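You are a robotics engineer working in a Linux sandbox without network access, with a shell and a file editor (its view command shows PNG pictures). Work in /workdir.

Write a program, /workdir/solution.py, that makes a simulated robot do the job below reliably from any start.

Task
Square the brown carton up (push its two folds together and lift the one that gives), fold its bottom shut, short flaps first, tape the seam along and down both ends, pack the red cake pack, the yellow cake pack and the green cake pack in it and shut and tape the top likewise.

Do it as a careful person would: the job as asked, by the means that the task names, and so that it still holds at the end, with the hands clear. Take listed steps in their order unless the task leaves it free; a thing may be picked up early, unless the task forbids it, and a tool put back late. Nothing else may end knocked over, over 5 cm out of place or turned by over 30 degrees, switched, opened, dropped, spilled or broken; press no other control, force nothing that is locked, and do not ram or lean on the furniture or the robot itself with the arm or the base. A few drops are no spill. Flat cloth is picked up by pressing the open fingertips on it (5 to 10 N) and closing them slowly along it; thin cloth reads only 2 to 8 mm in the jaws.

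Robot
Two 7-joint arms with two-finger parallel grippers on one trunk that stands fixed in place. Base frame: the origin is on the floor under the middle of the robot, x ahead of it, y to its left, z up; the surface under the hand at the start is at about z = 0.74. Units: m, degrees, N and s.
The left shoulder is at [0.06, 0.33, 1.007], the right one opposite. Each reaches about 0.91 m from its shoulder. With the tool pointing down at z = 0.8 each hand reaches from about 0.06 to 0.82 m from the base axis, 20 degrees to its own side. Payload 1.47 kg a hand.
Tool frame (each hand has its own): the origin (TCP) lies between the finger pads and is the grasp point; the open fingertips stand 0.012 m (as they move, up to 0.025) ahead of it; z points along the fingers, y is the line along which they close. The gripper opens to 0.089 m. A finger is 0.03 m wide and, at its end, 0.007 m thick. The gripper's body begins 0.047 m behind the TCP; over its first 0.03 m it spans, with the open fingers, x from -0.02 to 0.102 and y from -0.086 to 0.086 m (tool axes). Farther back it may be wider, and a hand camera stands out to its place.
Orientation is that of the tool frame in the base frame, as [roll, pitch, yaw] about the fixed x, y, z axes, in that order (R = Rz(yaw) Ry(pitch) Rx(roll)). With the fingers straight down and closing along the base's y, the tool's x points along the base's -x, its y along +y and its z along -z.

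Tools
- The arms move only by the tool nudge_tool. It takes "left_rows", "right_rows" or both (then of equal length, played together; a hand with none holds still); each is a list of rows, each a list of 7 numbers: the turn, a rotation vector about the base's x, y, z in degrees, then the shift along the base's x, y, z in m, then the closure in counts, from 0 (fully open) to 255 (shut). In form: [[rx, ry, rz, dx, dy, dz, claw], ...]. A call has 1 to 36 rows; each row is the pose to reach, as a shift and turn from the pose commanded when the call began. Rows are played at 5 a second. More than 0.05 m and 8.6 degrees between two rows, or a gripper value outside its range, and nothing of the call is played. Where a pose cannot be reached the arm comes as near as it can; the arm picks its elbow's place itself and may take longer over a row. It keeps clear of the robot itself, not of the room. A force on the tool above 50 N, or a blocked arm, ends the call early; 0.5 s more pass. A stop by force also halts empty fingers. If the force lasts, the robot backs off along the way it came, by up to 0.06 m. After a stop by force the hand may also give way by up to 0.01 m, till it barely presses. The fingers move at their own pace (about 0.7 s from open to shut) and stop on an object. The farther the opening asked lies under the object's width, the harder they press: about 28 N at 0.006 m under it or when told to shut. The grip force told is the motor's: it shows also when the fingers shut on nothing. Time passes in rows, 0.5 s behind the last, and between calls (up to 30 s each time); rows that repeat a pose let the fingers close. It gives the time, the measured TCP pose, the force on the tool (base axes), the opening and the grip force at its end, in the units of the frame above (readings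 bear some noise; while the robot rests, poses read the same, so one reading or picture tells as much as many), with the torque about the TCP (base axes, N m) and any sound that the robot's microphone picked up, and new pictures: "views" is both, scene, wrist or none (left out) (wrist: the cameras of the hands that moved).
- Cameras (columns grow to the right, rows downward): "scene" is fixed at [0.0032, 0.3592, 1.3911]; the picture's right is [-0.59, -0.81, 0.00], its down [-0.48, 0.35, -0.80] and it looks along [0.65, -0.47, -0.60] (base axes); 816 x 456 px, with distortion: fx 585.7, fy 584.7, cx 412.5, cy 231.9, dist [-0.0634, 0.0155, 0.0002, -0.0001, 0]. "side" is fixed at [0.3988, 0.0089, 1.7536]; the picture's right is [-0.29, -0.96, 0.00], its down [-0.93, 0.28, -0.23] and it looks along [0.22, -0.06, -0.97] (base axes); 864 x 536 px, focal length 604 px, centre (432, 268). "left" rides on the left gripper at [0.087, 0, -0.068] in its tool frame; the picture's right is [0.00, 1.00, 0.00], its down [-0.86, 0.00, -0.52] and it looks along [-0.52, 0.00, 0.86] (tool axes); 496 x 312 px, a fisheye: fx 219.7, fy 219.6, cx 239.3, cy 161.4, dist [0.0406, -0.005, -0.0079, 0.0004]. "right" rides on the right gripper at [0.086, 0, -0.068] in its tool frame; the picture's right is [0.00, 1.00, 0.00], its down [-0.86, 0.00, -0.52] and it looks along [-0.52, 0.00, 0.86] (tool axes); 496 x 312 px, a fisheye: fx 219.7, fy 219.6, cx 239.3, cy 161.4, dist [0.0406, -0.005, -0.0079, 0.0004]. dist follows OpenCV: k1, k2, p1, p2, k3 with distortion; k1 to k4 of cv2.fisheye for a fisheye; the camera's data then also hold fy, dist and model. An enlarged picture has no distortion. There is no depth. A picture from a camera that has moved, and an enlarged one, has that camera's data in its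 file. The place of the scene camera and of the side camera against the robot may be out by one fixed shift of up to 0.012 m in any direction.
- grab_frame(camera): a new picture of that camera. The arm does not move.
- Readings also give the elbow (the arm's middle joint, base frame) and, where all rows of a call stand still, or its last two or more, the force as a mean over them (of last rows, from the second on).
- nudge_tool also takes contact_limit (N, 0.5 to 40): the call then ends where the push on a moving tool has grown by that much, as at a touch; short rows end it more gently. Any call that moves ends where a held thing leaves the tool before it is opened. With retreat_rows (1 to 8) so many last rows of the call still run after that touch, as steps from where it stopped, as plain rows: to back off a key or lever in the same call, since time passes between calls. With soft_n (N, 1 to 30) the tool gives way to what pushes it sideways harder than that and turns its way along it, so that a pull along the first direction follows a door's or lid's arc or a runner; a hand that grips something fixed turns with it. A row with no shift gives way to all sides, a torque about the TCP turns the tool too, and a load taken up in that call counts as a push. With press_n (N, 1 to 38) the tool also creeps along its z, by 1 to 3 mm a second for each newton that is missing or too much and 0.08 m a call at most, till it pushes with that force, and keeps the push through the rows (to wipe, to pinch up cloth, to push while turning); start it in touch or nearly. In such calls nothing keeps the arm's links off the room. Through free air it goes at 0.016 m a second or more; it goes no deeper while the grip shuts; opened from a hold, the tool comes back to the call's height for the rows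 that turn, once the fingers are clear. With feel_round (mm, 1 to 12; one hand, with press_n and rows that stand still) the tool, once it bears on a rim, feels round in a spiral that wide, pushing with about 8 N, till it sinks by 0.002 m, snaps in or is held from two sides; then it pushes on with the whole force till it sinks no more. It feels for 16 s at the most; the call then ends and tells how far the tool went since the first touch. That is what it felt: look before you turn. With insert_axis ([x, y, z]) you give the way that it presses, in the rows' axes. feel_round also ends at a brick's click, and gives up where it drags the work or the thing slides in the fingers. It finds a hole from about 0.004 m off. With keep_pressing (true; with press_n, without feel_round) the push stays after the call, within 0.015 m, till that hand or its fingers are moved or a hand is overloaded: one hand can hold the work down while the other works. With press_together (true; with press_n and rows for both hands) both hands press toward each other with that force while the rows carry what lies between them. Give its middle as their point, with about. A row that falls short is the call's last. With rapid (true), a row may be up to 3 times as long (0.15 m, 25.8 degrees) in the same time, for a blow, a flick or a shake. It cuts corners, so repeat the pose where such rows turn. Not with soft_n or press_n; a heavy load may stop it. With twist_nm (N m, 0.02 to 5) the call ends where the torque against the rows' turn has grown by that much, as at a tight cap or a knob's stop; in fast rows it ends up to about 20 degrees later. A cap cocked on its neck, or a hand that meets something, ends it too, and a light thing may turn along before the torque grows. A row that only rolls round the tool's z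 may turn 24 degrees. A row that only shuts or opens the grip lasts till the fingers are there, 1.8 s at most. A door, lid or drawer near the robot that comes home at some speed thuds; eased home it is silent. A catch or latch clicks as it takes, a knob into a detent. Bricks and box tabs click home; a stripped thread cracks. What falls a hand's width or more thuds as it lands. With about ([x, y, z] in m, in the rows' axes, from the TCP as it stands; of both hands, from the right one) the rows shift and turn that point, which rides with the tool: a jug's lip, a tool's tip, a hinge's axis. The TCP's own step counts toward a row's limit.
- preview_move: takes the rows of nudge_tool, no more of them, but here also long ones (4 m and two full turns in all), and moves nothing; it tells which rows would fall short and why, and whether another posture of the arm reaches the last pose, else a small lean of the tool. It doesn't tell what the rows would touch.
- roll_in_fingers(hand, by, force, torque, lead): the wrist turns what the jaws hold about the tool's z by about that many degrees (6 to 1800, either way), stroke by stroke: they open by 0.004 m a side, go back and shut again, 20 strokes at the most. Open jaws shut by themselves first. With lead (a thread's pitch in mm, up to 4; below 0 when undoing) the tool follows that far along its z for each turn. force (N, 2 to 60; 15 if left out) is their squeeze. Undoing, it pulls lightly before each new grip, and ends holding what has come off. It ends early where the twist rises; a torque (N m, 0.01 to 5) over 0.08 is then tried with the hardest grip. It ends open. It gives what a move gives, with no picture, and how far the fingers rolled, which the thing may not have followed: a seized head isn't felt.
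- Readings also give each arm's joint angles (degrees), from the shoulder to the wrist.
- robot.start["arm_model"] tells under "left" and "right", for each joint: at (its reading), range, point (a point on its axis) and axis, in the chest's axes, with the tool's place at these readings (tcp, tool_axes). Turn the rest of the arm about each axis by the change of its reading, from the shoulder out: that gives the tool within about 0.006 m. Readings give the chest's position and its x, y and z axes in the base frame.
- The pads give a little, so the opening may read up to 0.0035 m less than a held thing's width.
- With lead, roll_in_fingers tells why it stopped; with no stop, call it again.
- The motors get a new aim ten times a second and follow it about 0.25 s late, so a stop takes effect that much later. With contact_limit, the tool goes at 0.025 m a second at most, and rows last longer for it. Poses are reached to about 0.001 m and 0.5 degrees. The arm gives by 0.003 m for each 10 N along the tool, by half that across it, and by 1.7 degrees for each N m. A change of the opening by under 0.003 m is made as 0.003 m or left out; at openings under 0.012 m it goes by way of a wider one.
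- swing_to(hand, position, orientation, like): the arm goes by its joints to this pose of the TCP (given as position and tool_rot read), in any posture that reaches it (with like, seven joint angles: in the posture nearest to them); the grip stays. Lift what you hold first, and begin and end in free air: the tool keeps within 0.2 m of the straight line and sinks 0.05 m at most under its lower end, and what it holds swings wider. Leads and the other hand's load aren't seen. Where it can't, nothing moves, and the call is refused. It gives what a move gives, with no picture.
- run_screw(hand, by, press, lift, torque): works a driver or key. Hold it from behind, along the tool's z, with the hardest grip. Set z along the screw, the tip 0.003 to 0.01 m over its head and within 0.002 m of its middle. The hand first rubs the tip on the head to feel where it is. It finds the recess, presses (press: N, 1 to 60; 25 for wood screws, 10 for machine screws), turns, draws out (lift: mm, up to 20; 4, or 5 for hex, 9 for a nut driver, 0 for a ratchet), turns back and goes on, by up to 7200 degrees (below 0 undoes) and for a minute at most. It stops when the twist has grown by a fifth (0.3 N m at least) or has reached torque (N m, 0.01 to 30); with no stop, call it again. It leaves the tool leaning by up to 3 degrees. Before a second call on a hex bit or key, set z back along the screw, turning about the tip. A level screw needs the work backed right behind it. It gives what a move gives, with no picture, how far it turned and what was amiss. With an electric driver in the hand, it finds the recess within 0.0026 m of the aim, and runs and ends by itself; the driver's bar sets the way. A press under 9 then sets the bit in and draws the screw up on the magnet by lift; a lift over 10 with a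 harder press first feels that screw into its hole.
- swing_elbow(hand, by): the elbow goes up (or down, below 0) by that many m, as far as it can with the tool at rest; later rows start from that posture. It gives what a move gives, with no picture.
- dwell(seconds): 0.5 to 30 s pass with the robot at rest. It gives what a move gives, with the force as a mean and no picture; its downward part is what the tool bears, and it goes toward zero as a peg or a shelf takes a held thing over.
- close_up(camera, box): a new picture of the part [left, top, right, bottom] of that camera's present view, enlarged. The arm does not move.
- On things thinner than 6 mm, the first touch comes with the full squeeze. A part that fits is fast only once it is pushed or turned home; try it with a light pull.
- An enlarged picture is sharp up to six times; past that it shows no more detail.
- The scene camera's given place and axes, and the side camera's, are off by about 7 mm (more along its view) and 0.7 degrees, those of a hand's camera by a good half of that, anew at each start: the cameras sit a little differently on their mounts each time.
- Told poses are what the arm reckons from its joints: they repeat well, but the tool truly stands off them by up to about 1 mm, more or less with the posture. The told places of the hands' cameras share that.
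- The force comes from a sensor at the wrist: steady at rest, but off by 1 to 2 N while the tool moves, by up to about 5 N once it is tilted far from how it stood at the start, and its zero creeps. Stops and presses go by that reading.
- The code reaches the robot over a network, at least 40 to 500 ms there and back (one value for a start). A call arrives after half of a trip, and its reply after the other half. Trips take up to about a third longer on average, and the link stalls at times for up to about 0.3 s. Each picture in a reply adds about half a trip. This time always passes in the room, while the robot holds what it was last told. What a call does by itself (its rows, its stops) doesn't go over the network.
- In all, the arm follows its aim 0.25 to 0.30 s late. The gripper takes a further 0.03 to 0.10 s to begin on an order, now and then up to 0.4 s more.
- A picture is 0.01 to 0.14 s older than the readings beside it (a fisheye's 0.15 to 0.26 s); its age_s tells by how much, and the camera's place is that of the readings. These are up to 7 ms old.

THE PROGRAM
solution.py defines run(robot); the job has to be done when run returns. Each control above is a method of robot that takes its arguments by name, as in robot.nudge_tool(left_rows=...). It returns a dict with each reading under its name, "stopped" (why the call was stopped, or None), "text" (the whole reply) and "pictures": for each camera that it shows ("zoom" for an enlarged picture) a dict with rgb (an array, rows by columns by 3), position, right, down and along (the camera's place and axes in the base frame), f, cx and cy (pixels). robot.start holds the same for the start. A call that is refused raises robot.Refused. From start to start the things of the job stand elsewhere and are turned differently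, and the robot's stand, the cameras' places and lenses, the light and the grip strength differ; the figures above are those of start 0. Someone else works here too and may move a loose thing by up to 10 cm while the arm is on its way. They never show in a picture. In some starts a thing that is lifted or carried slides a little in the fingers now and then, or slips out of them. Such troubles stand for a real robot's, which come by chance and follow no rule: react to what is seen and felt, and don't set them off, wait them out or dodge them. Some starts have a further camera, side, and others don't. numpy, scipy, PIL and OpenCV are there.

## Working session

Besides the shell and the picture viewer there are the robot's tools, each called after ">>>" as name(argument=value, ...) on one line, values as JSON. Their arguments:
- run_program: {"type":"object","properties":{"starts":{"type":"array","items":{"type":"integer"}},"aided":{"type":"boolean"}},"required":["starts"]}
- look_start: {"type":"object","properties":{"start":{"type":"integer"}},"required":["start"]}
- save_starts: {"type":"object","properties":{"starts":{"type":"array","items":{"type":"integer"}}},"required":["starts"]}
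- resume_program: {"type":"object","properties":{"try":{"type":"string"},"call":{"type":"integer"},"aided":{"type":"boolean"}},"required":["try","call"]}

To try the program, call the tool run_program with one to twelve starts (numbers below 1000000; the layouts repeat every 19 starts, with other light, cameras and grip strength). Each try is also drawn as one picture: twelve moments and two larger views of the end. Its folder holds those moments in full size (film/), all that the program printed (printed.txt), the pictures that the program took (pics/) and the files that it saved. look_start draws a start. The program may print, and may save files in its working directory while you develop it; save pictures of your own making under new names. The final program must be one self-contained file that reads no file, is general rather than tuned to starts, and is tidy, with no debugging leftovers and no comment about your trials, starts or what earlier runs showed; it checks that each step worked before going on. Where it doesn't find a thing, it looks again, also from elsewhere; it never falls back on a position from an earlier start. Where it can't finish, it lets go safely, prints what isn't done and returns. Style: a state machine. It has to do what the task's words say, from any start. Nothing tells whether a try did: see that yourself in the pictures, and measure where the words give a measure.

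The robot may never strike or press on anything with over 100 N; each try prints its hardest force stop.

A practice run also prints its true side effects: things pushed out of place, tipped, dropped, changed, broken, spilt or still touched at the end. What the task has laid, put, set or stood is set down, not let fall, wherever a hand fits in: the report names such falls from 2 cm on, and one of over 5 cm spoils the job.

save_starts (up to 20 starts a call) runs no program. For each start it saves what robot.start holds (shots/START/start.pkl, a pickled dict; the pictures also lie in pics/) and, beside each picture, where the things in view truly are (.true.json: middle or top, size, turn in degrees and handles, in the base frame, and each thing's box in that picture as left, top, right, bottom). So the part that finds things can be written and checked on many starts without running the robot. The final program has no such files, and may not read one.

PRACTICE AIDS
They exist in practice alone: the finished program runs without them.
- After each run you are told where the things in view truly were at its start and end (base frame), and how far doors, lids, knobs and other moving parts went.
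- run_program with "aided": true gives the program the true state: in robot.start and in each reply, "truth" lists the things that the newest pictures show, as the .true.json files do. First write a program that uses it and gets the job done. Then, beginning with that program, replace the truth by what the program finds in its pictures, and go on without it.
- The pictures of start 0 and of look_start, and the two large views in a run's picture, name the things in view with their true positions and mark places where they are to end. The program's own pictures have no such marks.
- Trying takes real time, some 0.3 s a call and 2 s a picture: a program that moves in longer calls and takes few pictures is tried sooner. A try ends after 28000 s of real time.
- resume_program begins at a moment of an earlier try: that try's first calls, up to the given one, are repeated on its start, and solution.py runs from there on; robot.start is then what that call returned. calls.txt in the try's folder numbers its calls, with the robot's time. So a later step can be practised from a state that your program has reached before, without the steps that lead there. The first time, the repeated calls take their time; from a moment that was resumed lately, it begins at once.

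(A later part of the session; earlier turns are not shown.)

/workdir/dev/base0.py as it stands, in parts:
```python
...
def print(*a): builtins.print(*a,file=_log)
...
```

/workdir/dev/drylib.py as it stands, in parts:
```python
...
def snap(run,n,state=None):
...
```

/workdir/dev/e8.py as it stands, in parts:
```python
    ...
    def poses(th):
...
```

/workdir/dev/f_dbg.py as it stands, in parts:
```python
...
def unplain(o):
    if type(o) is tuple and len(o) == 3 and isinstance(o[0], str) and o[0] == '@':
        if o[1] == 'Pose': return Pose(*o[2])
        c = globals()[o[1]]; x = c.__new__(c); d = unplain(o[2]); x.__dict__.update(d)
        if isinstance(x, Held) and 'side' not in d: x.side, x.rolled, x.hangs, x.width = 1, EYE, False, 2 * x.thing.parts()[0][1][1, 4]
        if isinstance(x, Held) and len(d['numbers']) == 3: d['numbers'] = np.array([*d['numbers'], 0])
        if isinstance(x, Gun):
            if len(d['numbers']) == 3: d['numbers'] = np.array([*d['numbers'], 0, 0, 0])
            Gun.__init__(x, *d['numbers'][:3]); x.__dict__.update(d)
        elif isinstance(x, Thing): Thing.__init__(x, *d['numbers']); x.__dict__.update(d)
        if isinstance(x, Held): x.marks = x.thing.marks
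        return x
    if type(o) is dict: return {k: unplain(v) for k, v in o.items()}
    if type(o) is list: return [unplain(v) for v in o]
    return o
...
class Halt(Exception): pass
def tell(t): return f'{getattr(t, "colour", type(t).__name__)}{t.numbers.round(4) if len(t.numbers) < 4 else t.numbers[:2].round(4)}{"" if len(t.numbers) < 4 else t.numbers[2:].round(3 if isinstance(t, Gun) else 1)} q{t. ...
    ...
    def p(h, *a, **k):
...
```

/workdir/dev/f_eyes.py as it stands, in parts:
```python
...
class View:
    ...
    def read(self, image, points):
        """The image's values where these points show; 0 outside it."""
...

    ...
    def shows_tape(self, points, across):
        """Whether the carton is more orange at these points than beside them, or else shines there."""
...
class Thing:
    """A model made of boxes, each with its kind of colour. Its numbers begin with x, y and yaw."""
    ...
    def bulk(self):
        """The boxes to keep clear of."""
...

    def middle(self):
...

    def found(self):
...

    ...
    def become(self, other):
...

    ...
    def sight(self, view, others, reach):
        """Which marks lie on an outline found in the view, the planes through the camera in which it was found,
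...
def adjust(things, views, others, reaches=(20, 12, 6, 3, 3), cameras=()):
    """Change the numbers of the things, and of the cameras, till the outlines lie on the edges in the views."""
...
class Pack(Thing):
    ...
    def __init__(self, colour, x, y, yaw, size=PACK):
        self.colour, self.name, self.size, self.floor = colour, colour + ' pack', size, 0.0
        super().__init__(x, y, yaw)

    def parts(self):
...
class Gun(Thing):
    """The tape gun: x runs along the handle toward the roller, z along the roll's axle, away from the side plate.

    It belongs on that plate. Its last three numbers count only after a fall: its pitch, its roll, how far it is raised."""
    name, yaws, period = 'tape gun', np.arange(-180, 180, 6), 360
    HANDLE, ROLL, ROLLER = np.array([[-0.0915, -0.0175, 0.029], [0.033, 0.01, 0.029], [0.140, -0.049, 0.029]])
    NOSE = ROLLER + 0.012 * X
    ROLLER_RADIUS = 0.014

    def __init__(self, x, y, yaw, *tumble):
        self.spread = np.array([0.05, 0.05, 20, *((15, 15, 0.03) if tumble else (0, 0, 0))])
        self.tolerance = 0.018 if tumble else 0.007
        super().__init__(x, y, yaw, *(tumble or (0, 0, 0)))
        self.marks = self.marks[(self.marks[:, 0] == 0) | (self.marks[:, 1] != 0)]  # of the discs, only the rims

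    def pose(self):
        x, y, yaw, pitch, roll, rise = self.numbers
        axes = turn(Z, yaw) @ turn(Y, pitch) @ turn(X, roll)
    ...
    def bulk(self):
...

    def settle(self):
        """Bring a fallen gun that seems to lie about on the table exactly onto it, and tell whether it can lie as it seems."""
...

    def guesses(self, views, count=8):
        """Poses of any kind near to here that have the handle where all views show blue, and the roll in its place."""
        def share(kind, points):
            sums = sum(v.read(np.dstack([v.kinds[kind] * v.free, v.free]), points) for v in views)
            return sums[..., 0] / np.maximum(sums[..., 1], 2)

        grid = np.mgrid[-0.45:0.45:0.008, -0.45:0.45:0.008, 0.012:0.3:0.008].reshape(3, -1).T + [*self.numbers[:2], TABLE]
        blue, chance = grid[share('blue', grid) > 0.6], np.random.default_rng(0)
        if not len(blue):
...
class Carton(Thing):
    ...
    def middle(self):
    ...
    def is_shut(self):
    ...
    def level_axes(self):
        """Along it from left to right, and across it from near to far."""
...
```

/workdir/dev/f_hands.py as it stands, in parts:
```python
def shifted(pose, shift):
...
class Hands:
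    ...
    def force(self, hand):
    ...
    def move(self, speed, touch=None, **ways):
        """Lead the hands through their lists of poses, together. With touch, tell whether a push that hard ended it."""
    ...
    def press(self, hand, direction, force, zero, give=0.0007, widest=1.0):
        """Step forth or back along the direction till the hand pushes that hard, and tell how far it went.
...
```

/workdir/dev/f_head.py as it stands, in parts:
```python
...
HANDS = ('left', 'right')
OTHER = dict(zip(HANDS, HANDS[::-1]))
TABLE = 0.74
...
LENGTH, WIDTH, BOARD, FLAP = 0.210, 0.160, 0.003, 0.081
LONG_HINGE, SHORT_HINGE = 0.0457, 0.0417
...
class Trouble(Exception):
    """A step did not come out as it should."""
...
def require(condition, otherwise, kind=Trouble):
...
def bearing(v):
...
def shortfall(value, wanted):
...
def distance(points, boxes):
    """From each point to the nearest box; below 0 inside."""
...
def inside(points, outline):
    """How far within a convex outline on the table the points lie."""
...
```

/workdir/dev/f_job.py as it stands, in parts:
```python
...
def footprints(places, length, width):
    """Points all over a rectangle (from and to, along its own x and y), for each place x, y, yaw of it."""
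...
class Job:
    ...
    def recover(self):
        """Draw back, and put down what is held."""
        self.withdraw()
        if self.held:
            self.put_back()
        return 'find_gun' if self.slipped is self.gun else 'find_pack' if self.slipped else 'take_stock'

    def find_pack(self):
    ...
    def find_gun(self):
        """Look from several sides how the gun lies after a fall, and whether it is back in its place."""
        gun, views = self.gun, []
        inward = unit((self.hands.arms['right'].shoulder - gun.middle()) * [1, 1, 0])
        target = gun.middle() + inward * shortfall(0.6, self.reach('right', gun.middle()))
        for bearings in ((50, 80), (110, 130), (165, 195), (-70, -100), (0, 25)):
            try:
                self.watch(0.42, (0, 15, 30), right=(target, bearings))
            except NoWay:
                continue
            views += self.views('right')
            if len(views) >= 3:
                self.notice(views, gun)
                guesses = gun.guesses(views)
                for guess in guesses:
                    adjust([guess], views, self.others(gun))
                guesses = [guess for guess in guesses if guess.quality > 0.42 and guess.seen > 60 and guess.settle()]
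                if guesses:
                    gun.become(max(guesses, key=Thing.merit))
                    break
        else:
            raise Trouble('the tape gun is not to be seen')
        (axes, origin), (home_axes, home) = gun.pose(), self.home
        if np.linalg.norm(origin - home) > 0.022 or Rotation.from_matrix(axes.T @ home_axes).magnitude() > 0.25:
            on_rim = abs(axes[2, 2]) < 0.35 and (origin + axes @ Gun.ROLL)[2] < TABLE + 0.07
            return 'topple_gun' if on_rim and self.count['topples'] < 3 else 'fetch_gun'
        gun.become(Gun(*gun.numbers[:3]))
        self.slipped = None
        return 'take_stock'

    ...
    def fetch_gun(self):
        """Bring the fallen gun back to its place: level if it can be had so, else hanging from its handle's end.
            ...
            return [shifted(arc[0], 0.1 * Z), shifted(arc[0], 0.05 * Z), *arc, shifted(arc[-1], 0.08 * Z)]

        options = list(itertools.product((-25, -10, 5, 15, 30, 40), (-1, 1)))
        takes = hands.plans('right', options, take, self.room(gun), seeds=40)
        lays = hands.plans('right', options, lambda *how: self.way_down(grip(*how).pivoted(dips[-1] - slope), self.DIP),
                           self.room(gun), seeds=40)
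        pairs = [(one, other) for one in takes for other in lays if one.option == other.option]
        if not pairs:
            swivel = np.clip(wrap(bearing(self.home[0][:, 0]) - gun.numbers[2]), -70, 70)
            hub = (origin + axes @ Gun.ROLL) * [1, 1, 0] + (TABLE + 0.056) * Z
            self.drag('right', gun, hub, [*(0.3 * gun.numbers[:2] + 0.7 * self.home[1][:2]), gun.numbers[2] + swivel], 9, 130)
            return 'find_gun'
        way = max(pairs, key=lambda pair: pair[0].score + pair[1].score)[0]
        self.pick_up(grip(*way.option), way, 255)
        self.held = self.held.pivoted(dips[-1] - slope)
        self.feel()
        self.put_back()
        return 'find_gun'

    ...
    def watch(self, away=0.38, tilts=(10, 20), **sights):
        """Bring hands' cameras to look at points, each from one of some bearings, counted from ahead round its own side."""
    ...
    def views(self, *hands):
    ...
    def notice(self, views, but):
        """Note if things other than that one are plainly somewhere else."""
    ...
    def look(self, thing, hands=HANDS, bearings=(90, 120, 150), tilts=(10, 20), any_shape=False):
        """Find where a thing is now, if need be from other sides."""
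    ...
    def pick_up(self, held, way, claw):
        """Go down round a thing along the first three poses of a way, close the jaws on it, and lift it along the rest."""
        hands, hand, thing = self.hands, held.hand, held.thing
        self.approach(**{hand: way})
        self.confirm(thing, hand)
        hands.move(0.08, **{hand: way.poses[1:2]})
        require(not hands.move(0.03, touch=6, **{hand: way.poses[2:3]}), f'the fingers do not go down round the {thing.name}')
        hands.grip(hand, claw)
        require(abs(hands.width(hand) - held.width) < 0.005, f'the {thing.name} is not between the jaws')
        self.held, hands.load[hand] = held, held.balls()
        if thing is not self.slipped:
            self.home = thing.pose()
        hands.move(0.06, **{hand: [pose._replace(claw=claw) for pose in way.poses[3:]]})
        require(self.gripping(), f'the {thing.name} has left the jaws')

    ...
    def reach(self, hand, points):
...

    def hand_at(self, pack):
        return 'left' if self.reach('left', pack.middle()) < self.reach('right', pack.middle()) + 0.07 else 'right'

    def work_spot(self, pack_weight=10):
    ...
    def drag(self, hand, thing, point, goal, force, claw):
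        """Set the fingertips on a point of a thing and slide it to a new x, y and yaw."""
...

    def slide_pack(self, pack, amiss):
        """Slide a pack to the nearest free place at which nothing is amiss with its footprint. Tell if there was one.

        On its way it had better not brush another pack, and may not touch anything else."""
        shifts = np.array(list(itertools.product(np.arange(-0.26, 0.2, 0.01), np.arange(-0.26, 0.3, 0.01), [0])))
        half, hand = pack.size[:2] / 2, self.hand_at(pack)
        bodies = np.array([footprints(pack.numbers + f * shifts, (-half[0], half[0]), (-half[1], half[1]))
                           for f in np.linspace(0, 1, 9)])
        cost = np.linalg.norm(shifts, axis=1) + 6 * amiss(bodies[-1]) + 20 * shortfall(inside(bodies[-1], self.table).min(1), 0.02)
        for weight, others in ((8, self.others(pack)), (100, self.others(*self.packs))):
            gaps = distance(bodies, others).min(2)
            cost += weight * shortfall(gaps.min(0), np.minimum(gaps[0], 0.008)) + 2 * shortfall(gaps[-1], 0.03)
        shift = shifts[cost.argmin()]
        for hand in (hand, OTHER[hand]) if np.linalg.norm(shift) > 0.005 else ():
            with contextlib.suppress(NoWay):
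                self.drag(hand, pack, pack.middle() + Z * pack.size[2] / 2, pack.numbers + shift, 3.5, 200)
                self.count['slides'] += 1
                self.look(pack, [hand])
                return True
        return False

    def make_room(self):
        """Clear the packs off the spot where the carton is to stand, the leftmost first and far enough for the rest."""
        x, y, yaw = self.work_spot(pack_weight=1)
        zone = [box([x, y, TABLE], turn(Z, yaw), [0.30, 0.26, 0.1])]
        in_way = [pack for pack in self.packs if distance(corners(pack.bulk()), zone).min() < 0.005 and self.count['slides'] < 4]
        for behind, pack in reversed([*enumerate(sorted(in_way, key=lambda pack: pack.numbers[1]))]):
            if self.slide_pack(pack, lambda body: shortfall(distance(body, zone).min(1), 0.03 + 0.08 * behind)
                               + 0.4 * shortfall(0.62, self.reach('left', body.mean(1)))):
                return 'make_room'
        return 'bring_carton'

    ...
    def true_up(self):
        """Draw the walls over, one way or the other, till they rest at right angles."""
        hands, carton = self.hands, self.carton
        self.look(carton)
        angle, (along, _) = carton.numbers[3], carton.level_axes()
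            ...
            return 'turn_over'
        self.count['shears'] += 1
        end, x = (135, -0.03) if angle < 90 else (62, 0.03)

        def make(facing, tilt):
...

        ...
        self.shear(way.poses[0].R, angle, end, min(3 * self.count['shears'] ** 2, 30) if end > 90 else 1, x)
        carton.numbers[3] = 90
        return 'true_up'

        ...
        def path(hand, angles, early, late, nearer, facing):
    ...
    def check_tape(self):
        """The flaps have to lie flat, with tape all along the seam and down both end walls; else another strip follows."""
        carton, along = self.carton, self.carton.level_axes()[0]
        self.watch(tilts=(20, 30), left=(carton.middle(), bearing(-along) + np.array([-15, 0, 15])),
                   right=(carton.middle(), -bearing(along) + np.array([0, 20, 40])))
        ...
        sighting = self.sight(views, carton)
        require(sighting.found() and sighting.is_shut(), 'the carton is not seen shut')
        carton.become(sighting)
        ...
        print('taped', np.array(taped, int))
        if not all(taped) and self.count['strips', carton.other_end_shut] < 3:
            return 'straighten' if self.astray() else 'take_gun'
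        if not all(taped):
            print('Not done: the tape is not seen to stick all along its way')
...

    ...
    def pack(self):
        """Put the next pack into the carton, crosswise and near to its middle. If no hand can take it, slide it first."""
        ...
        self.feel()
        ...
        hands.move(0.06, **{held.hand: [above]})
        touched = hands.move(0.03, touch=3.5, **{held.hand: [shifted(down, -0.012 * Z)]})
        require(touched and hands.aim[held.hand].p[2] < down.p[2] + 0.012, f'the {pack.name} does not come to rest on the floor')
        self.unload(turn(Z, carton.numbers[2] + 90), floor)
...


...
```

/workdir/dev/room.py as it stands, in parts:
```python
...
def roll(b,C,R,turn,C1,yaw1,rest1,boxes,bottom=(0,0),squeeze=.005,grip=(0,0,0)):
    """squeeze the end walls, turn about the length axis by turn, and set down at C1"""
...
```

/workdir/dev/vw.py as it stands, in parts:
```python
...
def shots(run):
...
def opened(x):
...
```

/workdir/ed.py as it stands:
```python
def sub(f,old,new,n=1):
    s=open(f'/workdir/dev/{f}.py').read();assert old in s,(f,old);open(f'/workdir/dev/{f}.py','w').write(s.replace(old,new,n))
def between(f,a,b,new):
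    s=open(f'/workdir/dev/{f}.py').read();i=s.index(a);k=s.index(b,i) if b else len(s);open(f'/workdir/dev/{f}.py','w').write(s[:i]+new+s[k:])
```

```bash
cd /workdir; grep -A22 "^pack: the fingers do not" runs/057_start47/log.txt | grep -o "yellow\[[^]]*\][-0-9]*" | head -3; grep -n "class Carton" -A70 dev/f_eyes.py | sed -n 1,70p
```

```text
yellow[0.66, 0.161, 0.759]84
yellow[0.66, 0.161, 0.759]84
yellow[0.66, 0.161, 0.759]84
493:class Carton(Thing):
494-    """The carton, lying or standing. Its own x runs along its length, its own y toward its far or upper end.
495-
496-    Its numbers: x and y of its middle when square, yaw, the angle between its walls, and how far the left, right, near
497-    and far flaps of that end are folded in. The flaps of the other end are open or shut."""
498-    name, tolerance, period = 'carton', 0.01, 360
499-
500-    def __init__(self, standing, other_end_shut, x, y, yaw, squareness=90, flaps=(0, 0, 0, 0), give=(3, 3)):
501-        self.standing, self.other_end_shut = standing, other_end_shut
502-        self.spread = np.array([0.05, 0.05, 20, give[0], *np.broadcast_to(give[1], 4)])
503-        super().__init__(x, y, yaw, squareness, *flaps)
504-
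505-    def pose(self):
506-        height = LONG_HINGE + (BOARD / 2 if self.other_end_shut else FLAP) if self.standing else WIDTH / 2 + BOARD
507-        return turn(Z, self.numbers[2]) @ turn(X, 90 * self.standing), np.array([*self.numbers[:2], TABLE + height])
508-
509-    def parts(self):
510-        return [('carton', b) for b in self.boards(self.numbers[4:])]
511-
512-    def middle(self):
513-        return self.boxes()[:4, :, 3].mean(0)
514-
515-    def is_shut(self):
516-        return self.numbers[6:].min() > 78
517-
518-    def shapes(self):
519-        if self.standing:
520-            return [Carton(True, self.other_end_shut, *self.numbers[:4], (short, short, near, far), (2, 15))
521-                    for short, near, far in ((0, 0, 0), (0, -24, -24), (65, -10, -10), (87, 50, -10), (87, 50, 50), (90, 90, 90))]
522-        angles = () if self.is_shut() else (2, 20, 40, 60, 80, 100)
523-        return [Carton(False, False, *self.numbers[:3], angle, give=(12, 2)) for angle in angles]
524-
525-    def level_axes(self):
526-        """Along it from left to right, and across it from near to far."""
527-        return heading(self.numbers[2]), heading(self.numbers[2] + 90)
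528-
529-    def folded(self, short, near=None, far=None):
530-        """Its boxes with the flaps at these angles; the long ones stay as they are unless given."""
531-        long = [self.numbers[6 + k] if angle is None else angle for k, angle in enumerate((near, far))]
532-        return placed(self.boards([short, short, *long]), *self.pose())
533-
534-    def hinge(self, flap):
535-        """The middle of a flap's hinge, and the way inward from it."""
536-        b = self.folded(0, 0, 0)[8 + flap]
537-        return b[:, 3] - FLAP / 2 * b[:, 1], b[:, 2]
538-
539-    def boards(self, flaps):
540-        """Four walls, four flaps of the other end, and four flaps at these angles."""
541-        side = np.array([cos(self.numbers[3]), 0, sin(self.numbers[3])])
542-        middle, walls, shut, folded = (side - Z) * WIDTH / 2, [], [], []
543-        for at, along, angle in zip((-X * LENGTH, X * LENGTH, side * WIDTH, -side * WIDTH), (-side, side, -X, X), flaps):
544-            short = abs(at[0]) == LENGTH
545-            width, hinge = (WIDTH, SHORT_HINGE) if short else (LENGTH, LONG_HINGE)
546-            axes = np.column_stack([along, Y, np.cross(along, Y)])
547-            centre = middle + at / 2 - axes[:, 2] * BOARD / 2
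548-            walls.append(box(centre, axes, [width + BOARD, 2 * hinge + BOARD, BOARD]))
549-            for end, fold, found in ((-1, 90 * self.other_end_shut, shut), (1, angle, folded)):
550-                tilted = axes @ turn(X, end * fold)
551-                found.append(box(centre + end * (hinge * Y + FLAP / 2 * tilted[:, 1]), tilted, [width - 0.006 * short, FLAP, BOARD]))
552-        return walls + shut + folded
553-
554-    def pattern(self):
555-        u, v, shear = LENGTH / 2, LONG_HINGE + FLAP, WIDTH * cos(self.numbers[3])
556-        if self.standing:
557-            return [('card', h, (-u, u, -WIDTH / 2, WIDTH / 2), 1) for h in (0, self.pose()[1][2] - TABLE + LONG_HINGE)]
558-        near = -LONG_HINGE if self.other_end_shut else -v
559-        return [('card', 0.003, (-u, u, near, v), 1),
560-                ('card', 0.006 + WIDTH * sin(self.numbers[3]), (shear - u, shear + u, near, v), 1),
561-                ('card', 0.003, (-u - 0.03, u + max(shear, 0) + 0.03, near - 0.03, v + 0.03), -0.5)]
```

```bash
cd /workdir; cat > /tmp/e4.py <<'EOF'
import sys; sys.path.insert(0,'/workdir')
from ed import *
sub('f_eyes','''    def guesses(self, views, count=8):''','''    def rolled(self, roll):
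        """A fallen gun with its handle where this one's is, and that roll."""
        other = Gun(*self.numbers[:4], roll, self.numbers[5])
        other.numbers[[0, 1, 5]] += self.middle() - other.middle()
        return other

    def fallen(self, views, others):
        """The gun as these views show it best after a fall, if they do."""
        def fitted(guesses):
            for guess in guesses:
                adjust([guess], views, others)
            return sorted(guesses, key=Thing.merit, reverse=True)

        fits = fitted(self.guesses(views))
        fits += fitted([fit.rolled(roll) for fit in fits[:3] for roll in (0, 90, 180, 270)])
        return max((fit for fit in fits if fit.quality > 0.42 and fit.seen > 60 and fit.settle()), key=Thing.merit, default=None)

    def guesses(self, views, count=8):''')
between('f_job','''        target = gun.middle() + inward''','''        (axes, origin), (home_axes, home) =''','''        sides = ((50, 80), (110, 130), (165, 195), (-70, -100), (0, 25))
        for (farthest, away), bearings in itertools.product(((0.6, 0.42), (0.45, 0.5)), sides):
            target = gun.middle() + inward * shortfall(farthest, self.reach('right', gun.middle()))
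            with contextlib.suppress(NoWay):
                self.watch(away, (0, 15, 30), right=(target, bearings))
                views += self.views('right')
                if len(views) >= 3 and (sighting := gun.fallen(views, self.others(gun))):
                    break
        else:
            raise Trouble('the tape gun is not to be seen')
        gun.become(sighting)
        self.notice(views, gun)
''')
between('f_job','''            swivel = np.clip(''','''            return 'find_gun'
        way = max(pairs''','''            hub = (origin + axes @ Gun.ROLL) * [1, 1, 0] + (TABLE + 0.056) * Z
            home = footprints([(*self.home[1][:2], bearing(self.home[0][:, 0]))], *gun.outline)
            slid = self.slide(gun, lambda body: np.linalg.norm(body - home, axis=-1).mean(1), hub, (-70, -35, 0, 35, 70), 9, 130)
            require(slid, 'the tape gun can neither be taken nor slid', NoWay)
''')
between('f_job','''    def slide_pack(self, pack, amiss):''','''    def make_room''','''    def slide(self, thing, amiss, point, turns=(0,), force=3.5, claw=200):
        """Slide a thing to the nearest free place at which nothing is amiss with its footprint. Tell if there was one.

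        On its way it had better not brush a pack, and may not touch anything else."""
        shifts = np.array(list(itertools.product(np.arange(-20, 16) * 0.013, np.arange(-20, 24) * 0.013, turns)))
        bodies = np.array([footprints(thing.numbers[:3] + f * shifts, *thing.outline) for f in np.linspace(0, 1, 8)])
        cost = (np.hypot(*shifts.T[:2]) + 6 * amiss(bodies[-1])
                + 20 * shortfall(inside(bodies[-1], self.table).min(1), 0.02))
        for weight, others in ((8, self.others(thing)), (100, self.others(thing, *self.packs))):
            gaps = distance(bodies, others).min(2)
            cost += weight * shortfall(gaps.min(0), np.minimum(gaps[0], 0.008)) + 2 * shortfall(gaps[-1], 0.03)
        best = sorted(cost.reshape(-1, len(turns)).argmin(0) * len(turns) + np.arange(len(turns)), key=cost.__getitem__)
        for shift, hand in itertools.product(shifts[best], (self.hand_at(thing), OTHER[self.hand_at(thing)])):
            with contextlib.suppress(NoWay):
                if shift.any():
                    self.drag(hand, thing, point, thing.numbers[:3] + shift, force, claw)
                return shift.any()
        return False

    def slide_pack(self, pack, amiss):
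        if slid := self.slide(pack, amiss, pack.middle() + Z * pack.size[2] / 2):
            self.count['slides'] += 1
            self.look(pack, [self.hand_at(pack)])
        return slid

''')
sub('f_job',"""    def hand_at(self, pack):
        return 'left' if self.reach('left', pack.middle()) < self.reach('right', pack.middle()) + 0.07 else 'right'
""","""    def hand_at(self, thing):
        return 'left' if self.reach('left', thing.middle()) < self.reach('right', thing.middle()) + 0.07 else 'right'
""")
sub('f_eyes',"""    ROLLER_RADIUS = 0.014
""","""    ROLLER_RADIUS = 0.014
    outline = (-0.153, 0.153), (-0.06, 0.06)
""")
sub('f_eyes',"""        self.colour, self.name, self.size, self.floor = colour, colour + ' pack', size, 0.0
""","""        self.colour, self.name, self.size, self.floor = colour, colour + ' pack', size, 0.0
        self.outline = np.outer(size[:2], (-0.5, 0.5))
""")
sub('f_job',"""        hands.move(0.08, **{hand: way.poses[1:2]})
        down = (hands.press(hand, -Z, force, hands.force(hand)) - 0.006) * -Z
        hands.move(0.07, **{hand: [shifted(pose, down) for pose in way.poses[2:5]]})
""","""        zero = hands.force(hand)
        hands.move(0.03, touch=5, **{hand: way.poses[1:2]})
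        hands.press(hand, -Z, force, zero)
        down = hands.aim[hand].p - way.poses[1].p + 0.006 * Z
        require(down[2] < 0.012, f'the {thing.name} stands higher than it seemed')
        stuck = hands.move(0.03, touch=15, **{hand: [shifted(pose, down) for pose in way.poses[2:5]]})
        require(not stuck, f'the {thing.name} does not slide')
""")
# true_up
sub('f_job',"""        end, x = (135, -0.03) if angle < 90 else (62, 0.03)
""","""        carton.spread[3] = 1
        end, x = (135, -0.03) if angle < 90 else (62, 0.03)
""")
sub('f_job',"""        carton.numbers[3] = 90
        return 'true_up'""","""        carton.numbers[3], carton.spread[3] = 90, 20
        return 'true_up'""")
# pack floor
sub('f_job',"""shifted(down, -0.012 * Z)]})
        require(touched and hands.aim[held.hand].p[2] < down.p[2] + 0.012, f'the {pack.name} does not come to rest on the floor')""","""shifted(down, -0.02 * Z)]})
        require(touched and hands.aim[held.hand].p[2] < floor[2] + pack.size[2] + 0.019,
                f'the {pack.name} does not come to rest on the floor')""")
between('f_job','''        carton, along = self.carton, self.carton.level_axes()[0]
        self.watch(tilts=(20, 30), left''','''        if not all(taped) and self.count['strips\'''','''        carton, along, taped = self.carton, self.carton.level_axes()[0], np.zeros(18, bool)
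        for aside, tilts in (((-10, 0, 15), (25, 35)), ((-25, 25), (30, 40)), ((-15, 0, 20, 40), (20, 30))):
            with contextlib.suppress(NoWay):
                self.watch(tilts=tilts, left=(carton.middle() - 0.03 * along, bearing(-along) + np.array(aside)),
                           right=(carton.middle() + 0.03 * along, -bearing(along) + np.array(aside)))
                taped |= self.tape_shown(self.views(*HANDS))
            if taped.all():
                break
        print('taped', np.array(taped, int))
''')
sub('f_job','''    def check_tape(self):''','''    def tape_shown(self, views):
        """Whether tape shows at points along the seam and down the end walls, in a view from the left and one from the right."""
        carton = self.carton
        sighting = self.sight(views, carton)
        require(sighting.found() and sighting.is_shut(), 'the carton is not seen shut')
        carton.become(sighting)
        (along, across), top = carton.level_axes(), carton.middle() + (LONG_HINGE + BOARD / 2) * Z
        seam, wall = top + np.outer(np.linspace(-0.096, 0.096, 12), along), top - np.outer((0.016, 0.028, 0.04), Z)
        return np.concatenate([np.any([view.shows_tape(seam, across) for view in views], axis=0),
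                               *(view.shows_tape(wall + (LENGTH / 2 + BOARD) * out, across)
                                 for view, out in zip(views, (-along, along)))])

    def check_tape(self):''')
sub('f_job',"if not all(taped) and self.count","if not taped.all() and self.count")
sub('f_job',"        if not all(taped):","        if not taped.all():")
EOF
python3 /tmp/e4.py; grep -n "def become" -A2 dev/f_eyes.py; cat > dev/g4.py <<'EOF'
exec(open('/workdir/dev/vw.py').read())
for run in sys.argv[1:]:
    S=[x for x in shots(run) if x['state']=='find_gun']
    for k in range(0,min(len(S),9),3):
        part=S[k:k+3]
        V=[opened(x)[1][0] for x in part];J=opened(part[0])[0];t=time.time()
        g=J['gun'].fallen(V,[*J['carton'].bulk(),*J['leaflet'].bulk()])
        print(run,[x['n']['right'] for x in part],[(t['centre'],t['yaw'],t.get('tilt')) for x in part for n,t in x['truth'].items() if 'gun' in n][:1],g and tell(g),'%.0fs'%(time.time()-t))
EOF
export OMP_NUM_THREADS=1; python3 dev/g4.py 057_start52 057_start43 057_start46 056_start21
```

```text
221:    def become(self, other):
222-        vars(self).update(vars(other))
223-
057_start52 [674, 677, 681] [([0.812, -0.318, 0.814], 150.0, 90)] Gun[ 0.809 -0.317][150.098  16.62  270.393   0.043] q0.72/297 4s
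057_start52 [703, 707, 714] [([0.761, -0.33, 0.827], 145.0, 90)] Gun[ 0.758 -0.328][145.705  47.547 271.247   0.071] q0.74/268 4s
057_start52 [725, 729, 732] [([0.804, -0.213, 0.769], -148.0, 0)] Gun[ 0.801 -0.215][-149.064    0.325   -1.486    0.001] q0.77/333 4s
057_start43 [241, 245, 248] [] Gun[ 0.506 -0.621][42.708 -1.351  3.534  0.004] q0.71/374 4s
057_start43 [275, 278, 281] [] Gun[ 0.472 -0.513][ 15.803  -2.673 361.486   0.003] q0.78/395 4s
057_start46 [267, 270, 277] [([0.531, -0.567, 0.767], 139.0, 175)] None 4s
057_start46 [283, 312, 315] [([0.627, -0.625, 0.769], -25.0, 0)] Gun[ 0.63  -0.626][-26.573  -2.154   3.666   0.004] q0.53/328 4s
057_start46 [319] [([0.627, -0.625, 0.769], -25.0, 0)] None 0s
056_start21 [287, 290, 294] [([0.614, -0.534, 0.769], -46.0, 0)] Gun[ 0.616 -0.536][-46.387  -0.911 361.574   0.002] q0.76/353 3s
056_start21 [318, 321, 325] [([0.599, -0.46, 0.769], -18.0, 0)] Gun[ 0.603 -0.46 ][-19.173  -1.296 363.418   0.003] q0.75/309 4s
```

```bash
cd /workdir; python3 - <<'EOF'
from ed import *
sub('f_dbg',"        if isinstance(x, Held): x.marks = x.thing.marks\n","        if isinstance(x, Held): x.marks = x.thing.marks\n        if isinstance(x, Pack): x.outline = np.outer(x.size[:2], (-0.5, 0.5))\n")
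EOF
sed -i 's/^Hands.press=.*/Hands.press=lambda s,h,d,f,z,*a:0.004\n_move=Hands.move\ndef move(s,speed,touch=None,**w):\n    caller=sys._getframe(1).f_code.co_name\n    return _move(s,speed,None if caller=="drag" else touch,**w)\nHands.move=move/' dev/drylib.py
cat > dev/d14.py <<'EOF'
exec(open('/workdir/dev/drylib.py').read())
# fetch a fallen gun from given places (dry)
r,j,state=snap('057_start52',729,'find_gun');H=j.hands
j.gun.become(Gun(.801,-.215,-149,0,0,0));print('home',j.home[1],bearing(j.home[0][:,0]))
for k in range(5):
    t=time.time();j.put_back=lambda:(print('  would put back',j.held.hangs),sys.exit())
    print(j.fetch_gun(),j.gun.numbers,notes,'%.0fs'%(time.time()-t));notes.clear()
EOF
export OMP_NUM_THREADS=1; python3 dev/d14.py -v
```

```text
home [ 0.67 -0.46  0.74] 20.070796134183787
     r:drag.make (0, -15) [1.5  1.5  1.45 1.5 ] [ 21.  45. -20.  72.  16.  51.  -0.]
find_gun [  0.7   -0.41 -79.     0.     0.     0.  ] ['r:gun_grasps.<lambda> NONE', 'r:fetch_gun.take NONE'] 4s
  would put back True
```

```bash
cd /workdir; ./go.py 057_start52:find_gun:0
```

```text
resume 057_start52 call 666
```

>>> resume_program(try="057_start52", call=666, aided=true)

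```text
start 52: the program ran to its end; ended at 1362 s after 165 calls; force stops 0; side effects: none; picture: runs/058_start52/film.png
truly, at the start (base frame, m): brown carton middle [0.646, -0.049, 0.742], turned -98.0 degrees; red cake pack middle [0.542, 0.239, 0.759], turned -134.0 degrees; brown carton inside top [0.606, -0.043, 0.823], turned -98.0 degrees; yellow cake pack middle [0.683, 0.209, 0.759], turned -100.0 degrees; green cake pack middle [0.882, 0.217, 0.759], turned -105.0 degrees; brown carton left bottom flap middle [0.567, -0.013, 0.748], turned to 0.0 degrees (shut 90.0, open 0.0); brown carton front bottom flap middle [0.56, -0.037, 0.742], turned to 0.0 degrees (shut 90.0, open 0.0); brown carton back bottom flap middle [0.538, -0.195, 0.751], turned to 0.0 degrees (shut 90.0, open 0.0); brown carton left wall middle [0.649, -0.024, 0.748], turned to 2.0 degrees (shut 90.0, open 0.0); brown carton back wall middle [0.623, -0.207, 0.751], turned to 178.0 degrees (shut 90.0, open 0.0)
truly, at the end (base frame, m): brown carton middle [0.637, -0.083, 0.787], turned -73.0 degrees; red cake pack middle [0.583, -0.183, 0.766], turned -161.0 degrees; brown carton inside top [0.559, -0.107, 0.748], turned -73.0 degrees; yellow cake pack middle [0.542, -0.034, 0.766], turned -161.0 degrees; green cake pack middle [0.559, -0.109, 0.766], turned -163.0 degrees; brown carton left top flap middle [0.541, -0.046, 0.83], turned to 88.5 degrees (shut 90.0, open 0.0); brown carton front top flap middle [0.606, -0.093, 0.858], turned to 52.7 degrees (shut 90.0, open 0.0); brown carton back top flap middle [0.513, -0.126, 0.858], turned to 52.9 degrees (shut 90.0, open 0.0); blue tape gun middle [0.83, -0.296, 0.789], turned 102.0 degrees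; brown carton left wall middle [0.528, -0.007, 0.787], turned to 88.4 degrees (shut 90.0, open 0.0); brown carton right top flap middle [0.578, -0.173, 0.83], turned to 88.5 degrees (shut 90.0, open 0.0); brown carton back wall middle [0.482, -0.136, 0.787], turned to 91.6 degrees (shut 90.0, open 0.0); brown carton left bottom flap middle [0.541, -0.046, 0.745], turned to 89.7 degrees (shut 90.0, open 0.0); leaflet middle [1.014, -0.222, 0.873], turned -105.0 degrees; brown carton front bottom flap middle [0.598, -0.095, 0.742], turned to 90.0 degrees (shut 90.0, open 0.0); brown carton back bottom flap middle [0.521, -0.124, 0.742], turned to 90.0 degrees (shut 90.0, open 0.0)
truly, parts that move: brown carton left bottom flap turns from 90 (shut) to 0 (open) degrees: 0 at the start, 0 to 121.8 on the way, 89.7 at the end; brown carton front bottom flap turns from 90 (shut) to 0 (open) degrees: 0 at the start, 0 to 90.3 on the way, 90 at the end; brown carton back bottom flap turns from 90 (shut) to 0 (open) degrees: 0 at the start, 0 to 90.3 on the way, 90 at the end; brown carton left wall turns from 90 (shut) to 0 (open) degrees: 2 at the start, 2 to 135 on the way, 88.4 at the end; brown carton back wall turns from 90 (shut) to 0 (open) degrees: 178 at the start, 45 to 178 on the way, 91.6 at the end; brown carton back top flap turns from 90 (shut) to 0 (open) degrees: 0 at the start, -39.5 to 90.3 on the way, 52.9 at the end; brown carton left top flap turns from 90 (shut) to 0 (open) degrees: 0 at the start, 0 to 114.8 on the way, 88.5 at the end; brown carton front top flap turns from 90 (shut) to 0 (open) degrees: 0 at the start, -55 to 90.3 on the way, 52.7 at the end
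```

```bash
cd /workdir; grep -vE "swing|fit Carton" runs/058_start52/log.txt | sed 's/C\[.*blue/blue/; s/ nudge//; s/the commanded.*//' | cut -c1-150 | uniq -f2 | head -70
```

```text
== find_gun call 666 t=0 cpu=1
      [672] t=1090 R[ 0.652 -0.521  1.098] F[0.3 0.5 0.2] w0.0888 g0 
   true [674] blue[0.812, -0.318, 0.814]150/90
== topple_gun call 682 t=1098 cpu=6
    plan right (330, -30) [0.4 1.4 1.5 1.5] [ -4.  29.   7.  96. -34.  34.  56.]
      [683] t=1105 R[ 0.595 -0.485  1.098] F[0.1 0.7 0. ] w0.0000 g17 
      [687] t=1119 R[ 0.789 -0.269  0.915] F[ 0.4  0.7 -0.2] w0.0000 g17 
== find_gun call 687 t=1119 cpu=7
      [690] t=1125 R[ 0.574 -0.452  1.16 ] F[0.3 0.7 0. ] w0.0888 g0 
   true [692] blue[0.841, -0.278, 0.81]117/90
== topple_gun call 703 t=1139 cpu=12
    plan right (0, -30) [0.1 1.  0.4 1.4] [ 14.  58. -11.  49.   6.  43.   7.]
      [704] t=1146 R[ 0.624 -0.145  1.116] F[0.2 0.5 0. ] w0.0000 g16 
      [708] t=1160 R[ 0.787 -0.262  0.914] F[ 0.7  0.6 -0.1] w0.0000 g16 
== find_gun call 708 t=1160 cpu=12
      [712] t=1166 R[ 0.526 -0.504  1.101] F[ 0.8  0.9 -0.3] w0.0888 g0 
   true [714] blue[0.781, -0.318, 0.802]137/90
== topple_gun call 725 t=1180 cpu=17
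    plan right (0, -15) [0.4 1.5 1.5 1.5] [ 23.  29. -29.  95.  20.  46. -13.]
      [726] t=1187 R[ 0.624 -0.141  1.101] F[0.1 0.6 0.4] w0.0000 g20 
      [729] t=1200 R[ 0.768 -0.272  0.917] F[ 0.4  0.8 -0.1] w0.0000 g20 
== find_gun call 729 t=1200 cpu=17
      [733] t=1207 R[ 0.525 -0.525  1.079] F[ 0.7  0.9 -0.1] w0.0884 g0 
   true [735] blue[0.821, -0.302, 0.789]102/90
   fallen Gun[ 0.819 -0.299][101.789 -21.76  270.52    0.022] q0.83/281
== fetch_gun call 745 t=1222 cpu=23
    plan right (0, -30) [1.5 1.2 1.5 1.5] [ 26.  43. -27.  83.  27.  29. -10.]
      [746] t=1232 R[ 0.622 -0.162  1.079] F[0.2 0.4 0. ] w0.0439 g0 
   true [751] blue[0.821, -0.302, 0.789]102/90
   fit Gun[ 0.821 -0.3  ][102.735 -21.76  270.52    0.022] q0.72/45
      [752] t=1240 R[ 0.8   -0.266  0.869] F[0.4 1.  0.9] w0.0439 g0 stopped=stopped in row 7 (right hand): the force on the tool changed by as much a
      [753] t=1241 R[ 0.801 -0.266  0.869] F[-0.5  1.   4.3] w0.0439 g0 
      [754] t=1242 R[ 0.801 -0.267  0.869] F[-0.4  0.3  6.5] w0.0446 g1 
      [755] t=1243 R[ 0.801 -0.268  0.869] F[-1.9 -0.4  8.7] w0.0439 g2 
fetch_gun: the tape gun stands higher than it seemed
== recover call 755 t=1243 cpu=27
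      [756] t=1246 R[ 0.792 -0.267  0.966] F[ 0.6  1.2 -0.3] w0.0429 g0 
== find_gun call 756 t=1246 cpu=27
      [759] t=1250 R[ 0.667 -0.423  1.103] F[ 0.2  0.9 -0.2] w0.0888 g0 
   true [761] blue[0.819, -0.301, 0.789]102/90
   fallen Gun[ 0.817 -0.298][103.196 -23.255 268.989   0.026] q0.70/293
== fetch_gun call 768 t=1258 cpu=32
    plan right (330, -30) [1.5 1.5 1.5 1.5] [ 28.  46. -27.  76.  -1.  38.  44.]
      [769] t=1268 R[ 0.61  -0.387  1.103] F[0.4 1.1 0. ] w0.0432 g0 
   true [775] blue[0.819, -0.301, 0.789]102/90
   fit Gun[ 0.817 -0.299][103.097 -23.255 268.989   0.026] q0.68/60
      [776] t=1277 R[ 0.799 -0.259  0.871] F[0.3 0.8 0.1] w0.0432 g0 stopped=stopped in row 6 (right hand): the force on the tool changed by as much a
      [777] t=1278 R[ 0.798 -0.259  0.869] F[-0.4  0.6  2.5] w0.0436 g1 
      [778] t=1279 R[ 0.799 -0.259  0.868] F[-1.   0.6  5. ] w0.0436 g1 
      [779] t=1280 R[ 0.799 -0.259  0.867] F[-2.3  0.1  8.1] w0.0439 g2 
fetch_gun: the tape gun stands higher than it seemed
== recover call 779 t=1280 cpu=37
      [780] t=1282 R[ 0.792 -0.255  0.967] F[ 0.5  0.9 -0.2] w0.0432 g0 
== find_gun call 780 t=1282 cpu=37
      [783] t=1288 R[ 0.667 -0.421  1.105] F[ 0.3  1.  -0.2] w0.0888 g0 
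   true [785] blue[0.822, -0.3, 0.789]101/90
   fallen Gun[ 0.82  -0.296][102.169 -22.442 271.327   0.024] q0.71/298
== fetch_gun call 792 t=1295 cpu=42
    plan right (330, -30) [1.5 1.5 1.4 1.5] [  1.  45.  13.  73. -40.  45.  63.]
      [793] t=1306 R[ 0.53  -0.406  1.081] F[0.5 1.1 0. ] w0.0432 g0 
   true [798] blue[0.822, -0.3, 0.789]101/90
   fit Gun[ 0.82  -0.298][102.77  -22.442 271.327   0.024] q0.67/59
      [799] t=1314 R[ 0.803 -0.257  0.87 ] F[ 0.5  1.3 -0.1] w0.0432 g0 stopped=stopped in row 6 (right hand): the force on the tool changed by as muc
      [800] t=1315 R[ 0.802 -0.257  0.869] F[0.  1.2 3. ] w0.0436 g0 
      [801] t=1316 R[ 0.802 -0.257  0.869] F[-2.2  0.8  6.8] w0.0439 g1 
      [802] t=1316 R[ 0.803 -0.257  0.868] F[-2.6  1.   7.9] w0.0439 g1 
      [803] t=1317 R[ 0.803 -0.257  0.868] F[-2.4  1.   7.5] w0.0439 g2 
      [804] t=1318 R[ 0.803 -0.257  0.867] F[-2.5  0.7  8.1] w0.0439 g2 
      [805] t=1319 R[ 0.803 -0.258  0.867] F[-1.9  0.7  8.5] w0.0439 g2 
fetch_gun: the tape gun stands higher than it seemed
```

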